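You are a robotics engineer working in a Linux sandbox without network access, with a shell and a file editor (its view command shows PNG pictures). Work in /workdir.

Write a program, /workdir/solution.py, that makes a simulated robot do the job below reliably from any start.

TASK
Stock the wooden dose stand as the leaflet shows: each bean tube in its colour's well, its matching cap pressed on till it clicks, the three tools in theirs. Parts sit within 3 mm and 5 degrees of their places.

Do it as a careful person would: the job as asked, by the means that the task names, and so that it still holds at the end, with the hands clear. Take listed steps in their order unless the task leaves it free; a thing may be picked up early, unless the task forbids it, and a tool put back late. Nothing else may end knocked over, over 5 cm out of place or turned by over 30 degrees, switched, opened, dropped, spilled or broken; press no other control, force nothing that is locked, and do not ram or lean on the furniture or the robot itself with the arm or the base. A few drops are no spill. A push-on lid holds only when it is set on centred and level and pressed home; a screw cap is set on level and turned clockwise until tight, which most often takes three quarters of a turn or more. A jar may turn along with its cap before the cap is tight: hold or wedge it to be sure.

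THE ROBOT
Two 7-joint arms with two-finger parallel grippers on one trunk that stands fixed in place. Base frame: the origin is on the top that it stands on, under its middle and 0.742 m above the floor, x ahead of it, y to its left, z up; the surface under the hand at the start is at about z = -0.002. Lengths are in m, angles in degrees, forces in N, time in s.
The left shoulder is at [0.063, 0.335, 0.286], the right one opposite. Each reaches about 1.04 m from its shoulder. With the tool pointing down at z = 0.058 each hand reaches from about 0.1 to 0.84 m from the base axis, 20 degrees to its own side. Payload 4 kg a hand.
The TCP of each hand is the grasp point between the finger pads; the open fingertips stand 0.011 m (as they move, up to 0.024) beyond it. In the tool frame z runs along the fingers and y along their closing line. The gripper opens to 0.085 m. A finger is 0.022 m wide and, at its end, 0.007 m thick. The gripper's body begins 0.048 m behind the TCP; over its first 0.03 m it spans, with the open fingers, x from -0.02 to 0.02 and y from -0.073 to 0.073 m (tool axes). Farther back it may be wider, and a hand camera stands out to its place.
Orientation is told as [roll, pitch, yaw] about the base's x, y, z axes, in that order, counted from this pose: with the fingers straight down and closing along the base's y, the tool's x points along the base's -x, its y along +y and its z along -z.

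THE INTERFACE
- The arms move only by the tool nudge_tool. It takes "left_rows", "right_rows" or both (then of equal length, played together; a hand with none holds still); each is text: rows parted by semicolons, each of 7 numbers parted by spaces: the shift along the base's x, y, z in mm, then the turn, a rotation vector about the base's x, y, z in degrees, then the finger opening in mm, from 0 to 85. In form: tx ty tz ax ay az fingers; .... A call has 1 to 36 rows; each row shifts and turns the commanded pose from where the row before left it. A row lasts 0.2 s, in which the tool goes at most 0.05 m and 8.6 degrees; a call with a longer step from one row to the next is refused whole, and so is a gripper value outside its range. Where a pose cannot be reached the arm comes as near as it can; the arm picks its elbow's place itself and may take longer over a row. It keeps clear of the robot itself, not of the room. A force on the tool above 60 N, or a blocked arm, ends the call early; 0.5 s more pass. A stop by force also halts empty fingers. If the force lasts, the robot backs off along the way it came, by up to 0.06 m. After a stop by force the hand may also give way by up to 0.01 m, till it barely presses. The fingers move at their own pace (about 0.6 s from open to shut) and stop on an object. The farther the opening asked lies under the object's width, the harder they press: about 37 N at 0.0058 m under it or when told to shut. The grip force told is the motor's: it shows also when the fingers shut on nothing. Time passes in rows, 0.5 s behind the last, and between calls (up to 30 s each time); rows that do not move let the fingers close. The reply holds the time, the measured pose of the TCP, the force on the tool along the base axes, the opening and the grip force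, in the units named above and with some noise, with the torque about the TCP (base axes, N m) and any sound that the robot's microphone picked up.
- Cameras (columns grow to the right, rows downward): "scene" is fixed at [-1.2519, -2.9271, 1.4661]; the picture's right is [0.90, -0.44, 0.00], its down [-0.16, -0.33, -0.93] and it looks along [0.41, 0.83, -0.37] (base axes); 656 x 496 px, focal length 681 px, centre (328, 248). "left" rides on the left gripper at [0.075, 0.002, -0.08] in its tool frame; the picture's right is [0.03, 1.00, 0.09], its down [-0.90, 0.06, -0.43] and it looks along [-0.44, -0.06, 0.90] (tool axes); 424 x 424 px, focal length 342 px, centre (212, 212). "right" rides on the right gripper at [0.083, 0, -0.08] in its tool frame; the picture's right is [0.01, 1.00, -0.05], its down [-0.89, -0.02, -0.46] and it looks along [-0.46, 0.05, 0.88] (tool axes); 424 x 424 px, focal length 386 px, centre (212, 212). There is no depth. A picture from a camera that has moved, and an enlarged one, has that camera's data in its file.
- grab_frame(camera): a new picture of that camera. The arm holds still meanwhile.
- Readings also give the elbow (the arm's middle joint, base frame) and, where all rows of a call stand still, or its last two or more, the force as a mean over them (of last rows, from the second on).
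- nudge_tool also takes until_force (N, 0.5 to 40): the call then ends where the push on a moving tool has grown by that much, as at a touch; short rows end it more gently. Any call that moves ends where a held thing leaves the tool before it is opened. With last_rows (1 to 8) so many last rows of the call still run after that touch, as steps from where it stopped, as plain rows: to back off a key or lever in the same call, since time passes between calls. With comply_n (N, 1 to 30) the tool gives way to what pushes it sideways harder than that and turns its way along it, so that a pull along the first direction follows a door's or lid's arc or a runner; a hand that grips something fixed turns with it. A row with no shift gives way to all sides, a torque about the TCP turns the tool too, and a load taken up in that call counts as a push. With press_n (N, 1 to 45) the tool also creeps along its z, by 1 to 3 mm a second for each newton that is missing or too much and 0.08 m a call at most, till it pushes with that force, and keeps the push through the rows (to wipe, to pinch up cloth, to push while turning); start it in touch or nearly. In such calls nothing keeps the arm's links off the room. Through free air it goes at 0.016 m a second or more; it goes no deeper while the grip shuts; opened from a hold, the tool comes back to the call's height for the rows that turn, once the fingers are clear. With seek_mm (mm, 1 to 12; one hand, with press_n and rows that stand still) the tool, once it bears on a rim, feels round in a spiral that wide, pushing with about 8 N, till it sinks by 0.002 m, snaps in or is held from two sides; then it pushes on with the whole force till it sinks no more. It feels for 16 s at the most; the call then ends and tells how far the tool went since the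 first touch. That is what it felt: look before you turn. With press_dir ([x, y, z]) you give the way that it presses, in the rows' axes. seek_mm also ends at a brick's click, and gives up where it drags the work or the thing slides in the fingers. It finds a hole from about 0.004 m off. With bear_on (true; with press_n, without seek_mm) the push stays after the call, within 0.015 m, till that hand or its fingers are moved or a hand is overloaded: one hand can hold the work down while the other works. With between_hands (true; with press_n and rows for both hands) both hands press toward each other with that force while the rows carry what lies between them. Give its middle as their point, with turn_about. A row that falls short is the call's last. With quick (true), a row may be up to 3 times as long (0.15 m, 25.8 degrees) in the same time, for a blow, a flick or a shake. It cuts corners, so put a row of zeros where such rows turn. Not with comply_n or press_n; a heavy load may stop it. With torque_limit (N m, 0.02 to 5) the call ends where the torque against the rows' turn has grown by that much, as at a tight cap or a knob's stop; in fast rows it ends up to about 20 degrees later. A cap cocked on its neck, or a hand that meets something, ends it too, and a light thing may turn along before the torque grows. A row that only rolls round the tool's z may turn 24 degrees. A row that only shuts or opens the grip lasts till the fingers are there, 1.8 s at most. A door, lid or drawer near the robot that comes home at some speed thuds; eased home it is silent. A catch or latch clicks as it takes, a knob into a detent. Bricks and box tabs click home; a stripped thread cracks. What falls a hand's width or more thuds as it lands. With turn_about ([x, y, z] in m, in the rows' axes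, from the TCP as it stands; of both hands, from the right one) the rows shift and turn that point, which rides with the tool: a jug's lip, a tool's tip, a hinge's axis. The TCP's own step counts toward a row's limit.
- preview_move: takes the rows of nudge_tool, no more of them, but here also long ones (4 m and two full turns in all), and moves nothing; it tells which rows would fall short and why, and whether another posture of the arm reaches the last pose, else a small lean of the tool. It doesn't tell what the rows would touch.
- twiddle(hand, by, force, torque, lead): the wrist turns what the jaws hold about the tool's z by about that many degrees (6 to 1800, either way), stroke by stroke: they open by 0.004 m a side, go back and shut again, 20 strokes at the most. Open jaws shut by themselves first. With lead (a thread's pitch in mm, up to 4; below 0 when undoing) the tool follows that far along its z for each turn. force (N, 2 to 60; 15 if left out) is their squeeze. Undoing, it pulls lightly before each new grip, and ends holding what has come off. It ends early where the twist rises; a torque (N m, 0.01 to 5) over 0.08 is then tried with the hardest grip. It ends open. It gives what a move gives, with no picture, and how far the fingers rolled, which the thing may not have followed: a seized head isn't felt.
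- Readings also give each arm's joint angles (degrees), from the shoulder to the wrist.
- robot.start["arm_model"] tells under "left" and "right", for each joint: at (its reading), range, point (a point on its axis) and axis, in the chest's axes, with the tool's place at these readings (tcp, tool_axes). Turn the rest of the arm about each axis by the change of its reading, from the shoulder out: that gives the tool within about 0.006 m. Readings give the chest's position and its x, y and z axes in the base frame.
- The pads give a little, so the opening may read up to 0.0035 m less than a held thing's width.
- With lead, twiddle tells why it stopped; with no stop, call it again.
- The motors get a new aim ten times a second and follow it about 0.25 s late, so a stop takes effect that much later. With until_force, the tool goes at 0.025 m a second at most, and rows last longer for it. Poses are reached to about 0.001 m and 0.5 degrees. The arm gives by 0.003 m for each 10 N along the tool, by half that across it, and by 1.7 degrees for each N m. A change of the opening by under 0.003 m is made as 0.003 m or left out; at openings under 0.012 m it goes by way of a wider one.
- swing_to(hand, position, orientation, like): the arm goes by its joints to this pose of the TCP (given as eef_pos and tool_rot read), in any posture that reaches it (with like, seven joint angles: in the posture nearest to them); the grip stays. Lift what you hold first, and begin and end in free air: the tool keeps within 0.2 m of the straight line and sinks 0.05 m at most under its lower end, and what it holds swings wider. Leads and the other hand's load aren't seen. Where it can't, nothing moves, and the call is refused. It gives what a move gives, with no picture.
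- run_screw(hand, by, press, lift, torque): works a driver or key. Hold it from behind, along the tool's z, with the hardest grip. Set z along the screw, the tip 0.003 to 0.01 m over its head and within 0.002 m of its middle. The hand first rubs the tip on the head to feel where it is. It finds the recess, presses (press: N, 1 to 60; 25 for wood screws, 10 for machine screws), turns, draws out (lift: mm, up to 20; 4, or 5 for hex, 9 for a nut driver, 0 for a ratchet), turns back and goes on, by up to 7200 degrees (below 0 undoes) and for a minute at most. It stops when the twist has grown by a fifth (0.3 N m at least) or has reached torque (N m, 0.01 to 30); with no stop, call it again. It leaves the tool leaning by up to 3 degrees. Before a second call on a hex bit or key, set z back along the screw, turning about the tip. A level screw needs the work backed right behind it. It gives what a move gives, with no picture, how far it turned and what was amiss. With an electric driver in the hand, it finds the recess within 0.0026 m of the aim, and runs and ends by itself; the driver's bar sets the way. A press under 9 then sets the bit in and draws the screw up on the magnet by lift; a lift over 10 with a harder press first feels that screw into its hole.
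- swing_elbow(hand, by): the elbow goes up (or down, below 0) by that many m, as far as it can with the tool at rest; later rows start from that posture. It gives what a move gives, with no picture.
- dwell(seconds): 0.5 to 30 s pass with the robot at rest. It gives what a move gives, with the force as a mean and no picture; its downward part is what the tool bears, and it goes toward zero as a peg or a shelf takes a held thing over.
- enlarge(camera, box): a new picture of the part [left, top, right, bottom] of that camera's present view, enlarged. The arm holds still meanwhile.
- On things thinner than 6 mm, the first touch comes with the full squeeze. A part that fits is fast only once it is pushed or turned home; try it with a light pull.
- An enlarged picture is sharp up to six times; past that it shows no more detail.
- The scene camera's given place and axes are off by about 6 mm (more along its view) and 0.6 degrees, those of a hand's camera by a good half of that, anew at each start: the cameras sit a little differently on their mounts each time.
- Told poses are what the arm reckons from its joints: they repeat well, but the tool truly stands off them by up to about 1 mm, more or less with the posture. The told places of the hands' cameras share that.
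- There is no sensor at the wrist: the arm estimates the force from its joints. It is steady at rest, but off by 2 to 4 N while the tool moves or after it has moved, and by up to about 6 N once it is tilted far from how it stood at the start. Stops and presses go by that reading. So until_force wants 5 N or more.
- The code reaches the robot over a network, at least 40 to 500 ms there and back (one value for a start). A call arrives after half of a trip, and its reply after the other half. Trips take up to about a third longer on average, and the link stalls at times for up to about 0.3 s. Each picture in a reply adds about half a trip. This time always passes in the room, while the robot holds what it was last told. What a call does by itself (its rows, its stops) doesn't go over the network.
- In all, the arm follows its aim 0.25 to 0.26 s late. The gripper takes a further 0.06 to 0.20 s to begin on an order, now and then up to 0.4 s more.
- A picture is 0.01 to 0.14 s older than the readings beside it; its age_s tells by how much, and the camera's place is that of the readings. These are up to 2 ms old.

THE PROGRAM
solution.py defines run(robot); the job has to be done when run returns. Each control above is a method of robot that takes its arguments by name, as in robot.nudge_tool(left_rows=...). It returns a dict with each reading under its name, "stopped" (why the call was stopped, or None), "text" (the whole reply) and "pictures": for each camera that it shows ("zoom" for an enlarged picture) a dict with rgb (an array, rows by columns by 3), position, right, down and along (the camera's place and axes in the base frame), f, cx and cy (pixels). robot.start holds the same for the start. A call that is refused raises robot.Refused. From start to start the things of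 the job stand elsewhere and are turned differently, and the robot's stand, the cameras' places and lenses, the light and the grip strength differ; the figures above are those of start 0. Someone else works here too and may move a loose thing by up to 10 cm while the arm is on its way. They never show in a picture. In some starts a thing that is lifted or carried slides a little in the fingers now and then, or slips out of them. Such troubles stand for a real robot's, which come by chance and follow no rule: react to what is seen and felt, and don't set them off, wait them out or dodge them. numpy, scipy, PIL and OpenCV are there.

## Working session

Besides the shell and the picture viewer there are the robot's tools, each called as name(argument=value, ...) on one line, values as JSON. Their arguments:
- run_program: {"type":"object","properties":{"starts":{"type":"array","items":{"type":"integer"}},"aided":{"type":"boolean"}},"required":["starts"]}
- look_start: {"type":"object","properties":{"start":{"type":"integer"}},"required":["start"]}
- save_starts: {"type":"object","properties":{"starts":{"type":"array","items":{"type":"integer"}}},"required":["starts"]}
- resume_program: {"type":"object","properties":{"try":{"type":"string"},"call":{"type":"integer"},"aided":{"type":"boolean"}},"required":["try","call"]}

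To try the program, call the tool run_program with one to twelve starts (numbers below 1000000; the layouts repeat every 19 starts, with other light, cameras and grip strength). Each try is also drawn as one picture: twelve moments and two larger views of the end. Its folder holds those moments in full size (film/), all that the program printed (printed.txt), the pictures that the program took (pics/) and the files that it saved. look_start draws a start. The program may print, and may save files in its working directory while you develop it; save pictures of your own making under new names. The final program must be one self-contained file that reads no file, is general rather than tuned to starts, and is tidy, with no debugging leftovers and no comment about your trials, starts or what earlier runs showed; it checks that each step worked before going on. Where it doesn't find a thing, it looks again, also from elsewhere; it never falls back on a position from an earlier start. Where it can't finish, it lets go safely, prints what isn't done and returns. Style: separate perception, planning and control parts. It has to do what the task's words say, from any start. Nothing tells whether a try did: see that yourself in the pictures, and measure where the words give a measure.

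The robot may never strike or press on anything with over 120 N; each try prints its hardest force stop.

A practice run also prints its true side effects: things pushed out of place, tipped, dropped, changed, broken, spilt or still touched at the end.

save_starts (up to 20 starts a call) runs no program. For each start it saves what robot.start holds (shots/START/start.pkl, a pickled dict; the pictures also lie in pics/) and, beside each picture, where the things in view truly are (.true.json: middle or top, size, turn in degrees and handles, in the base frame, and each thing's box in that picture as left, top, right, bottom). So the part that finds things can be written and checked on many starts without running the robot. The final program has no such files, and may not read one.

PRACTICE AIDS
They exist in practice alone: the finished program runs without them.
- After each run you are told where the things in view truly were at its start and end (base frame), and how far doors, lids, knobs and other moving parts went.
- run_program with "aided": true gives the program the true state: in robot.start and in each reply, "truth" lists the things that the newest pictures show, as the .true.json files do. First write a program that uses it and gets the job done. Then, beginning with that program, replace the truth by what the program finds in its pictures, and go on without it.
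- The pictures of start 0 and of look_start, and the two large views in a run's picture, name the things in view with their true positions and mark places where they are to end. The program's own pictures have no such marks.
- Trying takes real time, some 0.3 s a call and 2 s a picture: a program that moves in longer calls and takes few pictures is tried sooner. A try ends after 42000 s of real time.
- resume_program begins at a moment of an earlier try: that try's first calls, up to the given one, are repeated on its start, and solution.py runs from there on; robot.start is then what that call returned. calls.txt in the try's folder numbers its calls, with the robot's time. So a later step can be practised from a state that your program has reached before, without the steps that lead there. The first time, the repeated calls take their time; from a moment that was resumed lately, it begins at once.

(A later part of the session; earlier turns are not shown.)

View /workdir/dev/s.png

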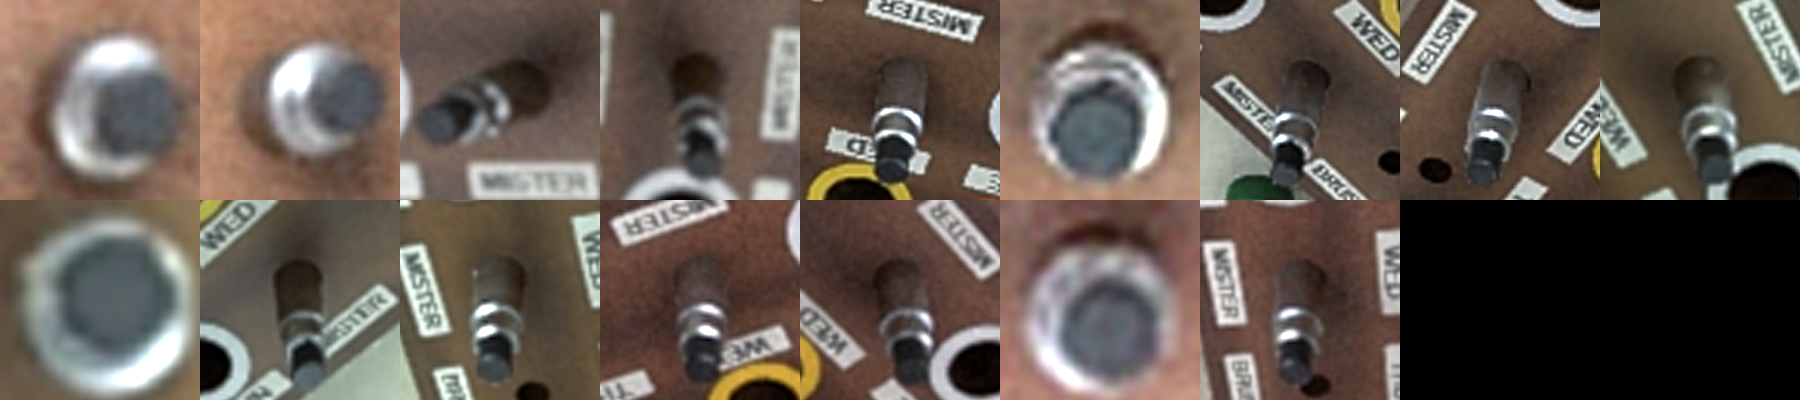

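```bash
cd /workdir && ls && ls src && wc -l src/* && cat dev/build.sh
```

```text
dev
pics
runs
shots
solution.py
src
start0
10_geometry.py
15_kit.py
20_perception.py
21_stand.py
22_room.py
23_parts.py
24_clutter.py
25_scene.py
30_planning.py
31_transfer.py
40_control.py
50_job.py
   202 src/10_geometry.py
   176 src/15_kit.py
   120 src/20_perception.py
   154 src/21_stand.py
   101 src/22_room.py
   304 src/23_parts.py
    16 src/24_clutter.py
   221 src/25_scene.py
   195 src/30_planning.py
   258 src/31_transfer.py
   161 src/40_control.py
   438 src/50_job.py
  2346 total
# usage: sh dev/build.sh ["DEV.update(...)"]   (no args: final build)
cd /workdir; if [ $# -eq 0 ]; then cat src/*.py > solution.py; else (cat src/*.py dev/wrap.py; echo "$1") > solution.py; fi; python3 -m py_compile solution.py; rm -rf __pycache__
```

```bash
cd /workdir && diff -ru dev/src_027 src | head -500; cat /tmp/t5.py; echo ------; cat /tmp/t3.py; cat dev/two.sh
```

```text
diff -ru dev/src_027/10_geometry.py src/10_geometry.py
--- dev/src_027/10_geometry.py	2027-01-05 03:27:11.159874539 +0000
+++ src/10_geometry.py	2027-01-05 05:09:28.578304791 +0000
@@ -84,22 +84,21 @@
     return pose
 
 
-def turned(yaw, pitch=0.0):
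-    """The rotation by a pitch about y and then a yaw about z."""
-    yaw, pitch = np.broadcast_arrays(yaw, pitch)
-    angles = np.stack([pitch, yaw], axis=-1).reshape(-1, 2)
-    return Rotation.from_euler("yz", angles).as_matrix().reshape(yaw.shape + (3, 3))
-
-
-def tool_pose(position, yaw, tilt=0.0):
-    """A tool pose with a level closing line; the camera looks along the heading of the yaw."""
-    return frame(turned(yaw, tilt) @ FINGERS_DOWN, position)
-
-
-def yaw_and_tilt(pose):
-    yaw = bearing(pose[..., :3, 1]) - np.pi / 2
-    fingers = pose[..., :3, 2]
-    return yaw, np.arctan2(-dot(fingers, heading(yaw)), -fingers[..., 2])
+def turned(yaw, pitch=0.0, bank=0.0):
+    """The rotation by a pitch about y, then a bank about x and then a yaw about z."""
+    angles = np.stack(np.broadcast_arrays(pitch, bank, yaw), axis=-1)
+    return Rotation.from_euler("yxz", angles.reshape(-1, 3)).as_matrix().reshape(*angles.shape, 3)
+
+
+def tool_pose(position, yaw, tilt=0.0, bank=0.0):
+    """A tool pose whose camera looks along the yaw; its closing line is level unless it banks."""
+    return frame(turned(yaw, tilt, bank) @ FINGERS_DOWN, position)
+
+
+def tool_angles(pose):
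+    """The yaw, the tilt and the bank of a tool pose."""
+    return (bearing(pose[..., :3, 1]) - np.pi / 2, np.arctan2(pose[..., 2, 0], -pose[..., 2, 2]),
+            np.arcsin(pose[..., 2, 1]))
 
 
 def shifted(pose, shift):
diff -ru dev/src_027/15_kit.py src/15_kit.py
--- dev/src_027/15_kit.py	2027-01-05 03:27:11.159962839 +0000
+++ src/15_kit.py	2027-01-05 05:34:54.846167728 +0000
@@ -3,7 +3,7 @@
 # ==================================================================================================
 
 # The materials that parts are known by, the most telling first, and how much of each shows well.
-CUE_LEVELS = dict(label=0.5, plastic=0.85, black=0.9, beans=0.85, wood=0.5, metal=0.95)
+CUE_LEVELS = dict(label=0.5, plastic=0.85, black=0.9, beans=0.85, wood=0.5, metal=0.95, alloy=0.85)
 
 
 @dataclass(frozen=True)
@@ -58,7 +58,7 @@
                       ("label", 46.7, 72.1, 13.5, 13.5), ("beans", 72.1, 90.5, 10.8, 10.8),
                       ("glass", 72.1, 100.4, 13.4, 13.0)), 0.083, 0.014, -0.028, 0.028, 0.64)
 CAP = Shape("cap", (("plastic", 0, 16.1, 16.7, 15.8),), 0.009, 0.007, 0.062, 0.0095, 0.78)
-MISTER = Shape("mister", (("metal", 0, 56.7, 8.55, 8.55), ("metal", 56.7, 67.3, 7.25, 7.2),
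+MISTER = Shape("mister", (("alloy", 0, 56.7, 8.55, 8.55), ("alloy", 56.7, 67.3, 7.25, 7.2),
                           ("black", 67.3, 79.8, 5.6, 5.35)), 0.051, 0.005, -0.0265, 0.0265, 0.5)
 BRUSH = Shape("brush", (("wood", 0, 68.7, 6.1, 6.1), ("metal", 68.7, 80.1, 6.5, 6.3),
                         ("black", 80.1, 105.2, 6.0, 8.2)), 0.075, 0.012, -0.0265, 0.0265, 0.54)
diff -ru dev/src_027/23_parts.py src/23_parts.py
--- dev/src_027/23_parts.py	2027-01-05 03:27:11.160142539 +0000
+++ src/23_parts.py	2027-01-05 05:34:54.846637628 +0000
@@ -118,6 +118,8 @@
         shade, plain = sample(view.shade, pixels), ramp(saturation, 0.45, 0.28)
         if material == "metal":
             return plain
+        if material == "alloy":
+            return plain * ramp(shade, 0.32, 0.52)
         if material == "black":
             return plain * ramp(shade, 0.75, 0.45)
         if material == "beans":
diff -ru dev/src_027/25_scene.py src/25_scene.py
--- dev/src_027/25_scene.py	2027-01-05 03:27:11.160181289 +0000
+++ src/25_scene.py	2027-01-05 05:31:47.199820423 +0000
@@ -69,16 +69,24 @@
                 self.spot(step, views)
 
     def spot(self, step, views):
-        """Takes note of the best match for a missing part, if there is any."""
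-        score, part = self.find(step, views, CLEAR, self.refuted[step])
+        """Takes note of the best match for a missing part, if there is any. A part that has not
+        gone astray yet most likely stands upright, so then a faint match of that kind will do."""
+        enough = CLEAR if step in self.last_places else FAINT
+        score, part = self.find(step, views, enough, self.refuted[step])
         if score >= FAINT:
             self.parts[step] = part
             if score < CLEAR or angle_between(part.axis, UP) > 5 * DEG:
                 self.doubtful.add(step)
 
+    def refute(self, part):
+        """Takes a part for missing; a later match at the same place will count for less."""
+        self.parts.pop(part.step, None)
+        self.last_places[part.step] = part.middle
+        self.refuted[part.step].append(part)
+
     def examine(self, step, views):
-        """Finds out how a part lies, in close views of where it is thought to be. If they do not
-        show it, it is missing, and a later match at that place will count for less."""
+        """Finds out how a part lies, in close views of where it is thought to be; False if they
+        do not show it."""
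         self.doubtful.discard(step)
         if len(views) < 2:
             return True
@@ -86,8 +94,7 @@
         matches = [self.judge(guess, views, LEANING, 0.15, []) for guess in (part, part.flipped)]
         score, match = max(self.find(step, views, np.inf, []), *matches, key=lambda found: found[0])
         if score < LIKELY:
-            self.last_places[step] = part.middle
-            self.refuted[step].append(part)
+            self.refute(part)
             return False
         if norm(match.middle - part.middle) > 0.05:
             self.doubtful.add(step)
@@ -156,14 +163,17 @@
 
     def objections(self, guesses, refuted):
         """What speaks against each of a stack of guesses: that it floats, that it cuts into other
-        things without standing in a hole, or that the part was not there at a closer look."""
+        things without standing in a hole, that it may owe its edges to the robot's own feet, or
+        that the part has proved not to be there."""
         points = skin(guesses)
         sunk = clearance(points[..., None, :], 0, self.supports)
         sunk = np.maximum(sunk, np.minimum(self.stand.bore_room(points), 0)).min(axis=-1)
         gaps = np.minimum(np.where(guesses.axis[:, 2] > 0.997, np.maximum(sunk, 0), sunk),
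                           clearance(points, 0, [*self.screens, *self.rods(*self.doubtful)]))
         gaps = np.minimum(gaps, points[..., 2].min(axis=1) - self.floor)
-        return (0.4 * ramp(np.abs(gaps), 3.5 * MM, 9 * MM)
+        beside = clearance(guesses.middle[:, None], guesses.radius, self.posts)
+        return (np.interp(gaps / MM, (-20, -9, -3.5, 3.5, 9), (1.2, 0.4, 0, 0, 0.4))
+                + 0.3 * ramp(beside, 2 * MM, -3 * MM)
                 + sum(0.2 * (norm(guesses.middle - part.middle) < 0.015) for part in refuted))
 
     def fitted(self, guess, views, freedom):
diff -ru dev/src_027/30_planning.py src/30_planning.py
--- dev/src_027/30_planning.py	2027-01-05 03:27:11.159919009 +0000
+++ src/30_planning.py	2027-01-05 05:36:35.463800501 +0000
@@ -89,7 +89,7 @@
         """The coordinates of a station that is given for the left arm, with angles in degrees."""
         side = np.sign(self.foot[1])
         return np.array([side * direction * DEG, radius, height,
-                         np.pi + side * (roll - 180) * DEG, tilt * DEG])
+                         np.pi + side * (roll - 180) * DEG, tilt * DEG, 0.0])
 
     def wrist(self, poses):
         return poses[..., :3, 3] - self.hand * poses[..., :3, 2]
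@@ -160,15 +160,16 @@
                 Block(pose, (0, -0.06, -0.19), (0.12, 0.06, -0.06))]
 
     def coordinates(self, pose, roll=np.pi):
-        """Bearing and radius of the wrist, height of the TCP, roll (nearest to this) and tilt."""
-        offset = self.wrist(pose) - self.foot
-        yaw, tilt = yaw_and_tilt(pose)
+        """The wrist's bearing and radius; the tool's height, roll (near this), tilt and bank."""
+        offset = (self.wrist(pose) - self.foot)[..., :2]
+        yaw, tilt, bank = tool_angles(pose)
         roll = roll + wrap(yaw - bearing(offset) - roll)
-        return np.stack([bearing(offset), norm(offset[..., :2]), pose[..., 2, 3], roll, tilt], -1)
+        return np.stack([bearing(offset), norm(offset), pose[..., 2, 3], roll, tilt, bank], -1)
 
     def pose(self, coordinates):
-        direction, radius, height, roll, tilt = np.moveaxis(coordinates, -1, 0)
-        pose = tool_pose(self.foot + radius[..., None] * heading(direction), direction + roll, tilt)
+        direction, radius, height, roll, tilt, bank = np.moveaxis(coordinates, -1, 0)
+        wrist = self.foot + radius[..., None] * heading(direction)
+        pose = tool_pose(wrist, direction + roll, tilt, bank)
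         pose[..., :2, 3] += self.hand * pose[..., :2, 2]
         pose[..., 2, 3] = height
         return pose
diff -ru dev/src_027/31_transfer.py src/31_transfer.py
--- dev/src_027/31_transfer.py	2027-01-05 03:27:11.159935259 +0000
+++ src/31_transfer.py	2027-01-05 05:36:35.464309751 +0000
@@ -1,7 +1,7 @@
 YAWS = np.arange(0, 360, 6) * DEG
 TILTS = np.array([0, -12, 12, -24, 24, -36, 36, -45, 45, -55, 55]) * DEG
 STEEPEST_TILT = 56 * DEG
-MARGINS = (9 * MM, 4 * MM)
+MARGINS = ((9 * MM, 0.0), (4 * MM, 0.4))
 RELEASE_MARGIN = 4 * MM
 AMPLE_GAP = 10 * MM
 ROLL_STROKE = 18 * MM
@@ -30,15 +30,31 @@
     return transform(poses, hull.centres)[..., 2]
 
 
-def pinch_poses(part, height, yaws, tilt):
-    """Tool poses that pinch a part at this height, with the fingertips off what it rests on."""
-    rotations = tool_pose(part.foot, yaws, tilt)[..., :3, :3]
+def pinch_poses(part, height, yaws, tilt, bank, opening):
+    """Tool poses that pinch a part at this height, with the fingertips off what it rests on. They
+    bank about the part's axis."""
+    banking = Rotation.from_rotvec(bank * part.axis).as_matrix()
+    rotations = banking @ tool_pose(part.foot, yaws, tilt)[..., :3, :3]
     tips = part.at(height) + part.shape.grip_depth * rotations[..., 2]
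-    ground = heights(part_hull(part)).min()
-    tips[..., 2] = np.maximum(tips[..., 2], ground + 2 * MM + 0.011 * abs(np.sin(tilt)))
+    corners = tips[..., 2] - np.abs(rotations[..., 2, :2]) @ (0.011, opening / 2 + 0.007)
+    missing = np.maximum(heights(part_hull(part)).min() + 2 * MM - corners, 0)
+    tips += missing[..., None] * banking[:, 2] / banking[2, 2]
     return frame(rotations, tips - finger_reach(2 * part.radius) * rotations[..., 2])
 
 
+def straddles(part):
+    """The banks and openings with which the fingers may come down round a part, and their cost.
+    Over a lying part they may bank as far as still lets them reach past its axis."""
+    for margin, cost in MARGINS:
+        span = part.radius + margin
+        yield 0.0, 2 * span, cost
+        if not part.on_end:
+            radius = part.scale * part.shape.radius_at(part.shape.grip_height)
+            bank = np.arcsin((radius - 5 * MM) / (1.3 * span + 7 * MM))
+            for side in (-1, 1) if bank > 5 * DEG else ():
+                yield side * bank, 2 * (span / np.cos(bank) + 4 * MM * np.tan(bank)), cost + 0.5
+
+
 def clearing_rise(part, pose):
     """How far the hand rises from this pose to be well clear of the part."""
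     return heights(part_hull(part)).max() - heights(hand_hull(0.0), pose).min() + 0.025
@@ -126,14 +142,15 @@
         if not part.on_end and shape.is_slender:
             places += zip(shape.height * SPINE, (0.5, 1.5, 1.5))
         picks = []
-        for (height, cost), tilt, yaws, margin in itertools.product(places, TILTS, sides, MARGINS):
-            poses = pinch_poses(part, height, yaws, tilt)
+        for (height, place_cost), tilt, yaws, (bank, opening, cost) in itertools.product(
+                places, TILTS, sides, straddles(part)):
+            poses = pinch_poses(part, height, yaws, tilt, bank, opening)
             load = pinched(part, poses[0])
             next_tilt, turns = righting(load)
-            cost += 0.6 * max(abs(tilt), abs(next_tilt)) + 0.4 * (margin < MARGINS[0]) + 1.6 * turns
+            cost += place_cost + 0.6 * max(abs(tilt), abs(next_tilt)) + 1.6 * turns
             if picks and picks[0].merit > 1.1 + choice - cost:
                 continue
-            rated = self.rate(poses, 2 * (part.radius + margin), clearing_rise(part, poses[0]))
+            rated = self.rate(poses, opening, clearing_rise(part, poses[0]))
             if rated and not turns and not self.settings(load, seat):
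                 cost += 0.5
             picks = best_first([*picks, *(replace(pick, merit=pick.merit - cost)
@@ -223,8 +240,8 @@
     for attempt in range(600):
         ways, others = (outward, inward) if attempt % 2 else (inward, outward)
         way = ways[random.integers(len(ways))]
-        step = random.normal((0, 0, 0.05, 0, 0), (20 * DEG, 0.08, 0.05, 30 * DEG, 10 * DEG))
-        step = (step + 0.3 * (others[0][0] - way[-1])) * (random.random(5) < 0.6)
+        step = random.normal((0, 0, 0.05, 0, 0, 0), (20 * DEG, 0.08, 0.05, 30 * DEG, 10 * DEG, 0))
+        step = (step + 0.3 * (others[0][0] - way[-1])) * (random.random(len(step)) < 0.6)
         corner = way[-1] + random.uniform(0.2, 1) * step
         if not is_free(way[-1], corner):
             continue
diff -ru dev/src_027/50_job.py src/50_job.py
--- dev/src_027/50_job.py	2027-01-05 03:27:11.160195839 +0000
+++ src/50_job.py	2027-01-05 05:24:20.494809408 +0000
@@ -13,6 +13,7 @@
 SEARCH_SPOTS = lattice((0.1, 0.33, 0.56), (-0.4, -0.15, 0.1, 0.35), (0.0,))
 ACTIONS_PER_STEP = 60
 SETBACKS_PER_STEP = 9
+MISSES_PER_MATCH = 3
 LANDINGS = 8
 
 
@@ -154,6 +155,7 @@
         self.done = done
         self.failures = dict.fromkeys(STEPS, 0)
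         self.setbacks = 0
+        self.misses = 0
 
     def next_step(self):
         """The step that is due, or None. One that has failed gets another turn after the others."""
@@ -187,7 +189,7 @@
         """Works on a step till its part sits in its place, or is free and waits for neighbours that
         had to make room for it; False if neither comes about."""
         link, scene = self.crew.link, self.scene
-        link.heard_click, self.setbacks = False, 0
+        link.heard_click, self.setbacks, self.misses = False, 0, 0
         for _ in range(ACTIONS_PER_STEP):
             load, is_due = self.crew.active.load, step == self.next_step()
             try:
@@ -201,8 +203,7 @@
                     if not self.search(step):
                         break
                 elif not scene.is_seated(step):
-                    if not (self.fetch(step) or self.drag(step) or self.make_room(step)):
-                        raise Setback("there is no way to take it")
+                    self.take(step)
                 elif step[0] is CAP and not link.heard_click:
                     self.press_home(step)
                 else:
@@ -217,7 +218,12 @@
         return False
 
     def examine(self, step):
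-        return self.scene.examine(step, self.crew.look_around(self.scene.parts[step].middle, 0.26))
+        """Looks at a part from as near as the arms can come; False if it is not there."""
+        views = []
+        for distance in (0.26, 0.4, 0.55):
+            if len(views) < 2:
+                views += self.crew.look_around(self.scene.parts[step].middle, distance)
+        return self.scene.examine(step, views)
 
     def search(self, step):
         """Looks for a missing part, and closely at whatever may be it; False if it is nowhere."""
@@ -241,6 +247,18 @@
                 for arm in self.crew.arms
                 for contact in plan(self.crew.planner(arm, step), part, seat)]
 
+    def take(self, step):
+        """Takes a part up, or frees it. A match that eludes the fingers again and again may be a
+        false one, and is weighed against the rest of the table."""
+        self.misses += 1
+        if self.misses % (MISSES_PER_MATCH + 1) == 0 and self.crew.park():
+            self.scene.refute(self.scene.parts[step])
+            self.scene.update(self.crew.tour())
+        elif self.fetch(step) or self.drag(step) or self.make_room(step):
+            self.misses = 0
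+        else:
+            raise Setback("there is no way to take it")
+
     def fetch(self, step):
         """Takes a part up; False if there is no way to it."""
         pick = self.crew.approach(self.options(Planner.picks, step))
@@ -334,7 +352,7 @@
         if on_rim:
             rim = scene.stand.seat(*part.step).at(part.shape.seat_depth)
             part = replace(part, foot=np.r_[part.foot[:2], rim[2]])
-        part = follow_load(part, view, scene.stand, yaw_and_tilt(arm.pose)[0], on_rim)
+        part = follow_load(part, view, scene.stand, tool_angles(arm.pose)[0], on_rim)
         arm.load = part.moved(np.linalg.inv(arm.pose))
         if not (found or scene.locate_stand(self.crew.look_around(scene.stand.pose[:3, 3], 0.4))):
             raise Setback("the stand is not where it was")
exec(open('/workdir/dev/load.py').read())
ims=[]
for n,I in (('032_151',range(148,157)),('032_158',range(-4,0)),('032_162',range(-4,0)),('032_140',range(-4,0))):
    R=Recs(n); S=rscene(R[I[0]%len(R)]); S.parts.pop((MISTER,7),0); p=S.stand.seat(MISTER,7); W=[rview(R[i%len(R)]) for i in I]
    for v in W:
        if v.shows(p.middle):
            s,w=evidence(v,p[None],S.palette,S.solids()); print(n,v.rec['n'],v.rec['tag'][-14:],(s/(w+1e-9)).ravel().round(2),w.ravel().round(2)); ims.append(crop(v,p,200,draw=False))
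    print(S.fitted(p,W[-4:],RESTING)[0])
save(ims,9,gain=1.2)
------
exec(open('/workdir/dev/replay.py').read())
if sys.argv[1]=='0':
    S,V,F=rcached('029_158'); st=(MISTER,7); bad=S.parts.pop(st); S.doubtful=set(); W=[V(i) for i in range(22)]
    s,p=S.find(st,W,FAINT,[]); print('first',round(s,2),p.middle.round(3),p.axis.round(2))
    s,p=S.find(st,W,CLEAR,[]); print('full',round(s,2),p.middle.round(3),p.axis.round(2))
    s,q=S.find(st,W[:14],CLEAR,[]); print('tour',round(s,2),q.middle.round(3),q.axis.round(2))
    s,q=S.find(st,W,FAINT,[p]*3); print('second upright',round(s,2),q.middle.round(3),q.axis.round(2))
    for s in STEPS[:16]: S.parts[s]=S.stand.seat(*s)
    W=[V(i) for i in range(len(F)-4,len(F))]; s,q=S.find(st,W,np.inf,[]); print('at stand',round(s,2),q.middle.round(3),q.axis.round(2))
else:
    S,V,F=rcached('029_162'); S.doubtful=set()
    for st in TOOL_STEPS+[(CAP,6),(TUBE,6)]:
        p=S.parts.pop(st)
        for a in (22,87):
            s,q=S.find(st,[V(i) for i in range(a,a+4)],np.inf,[p]*5); print(st[0].name,a,round(s,2),q.middle.round(3),q.axis.round(2))
        S.parts[st]=p
(timeout 560 python3 $1 0 $2 > /tmp/o1 2>&1 & timeout 560 python3 $1 1 $2 > /tmp/o2 2>&1; wait; cat /tmp/o1 /tmp/o2)
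```

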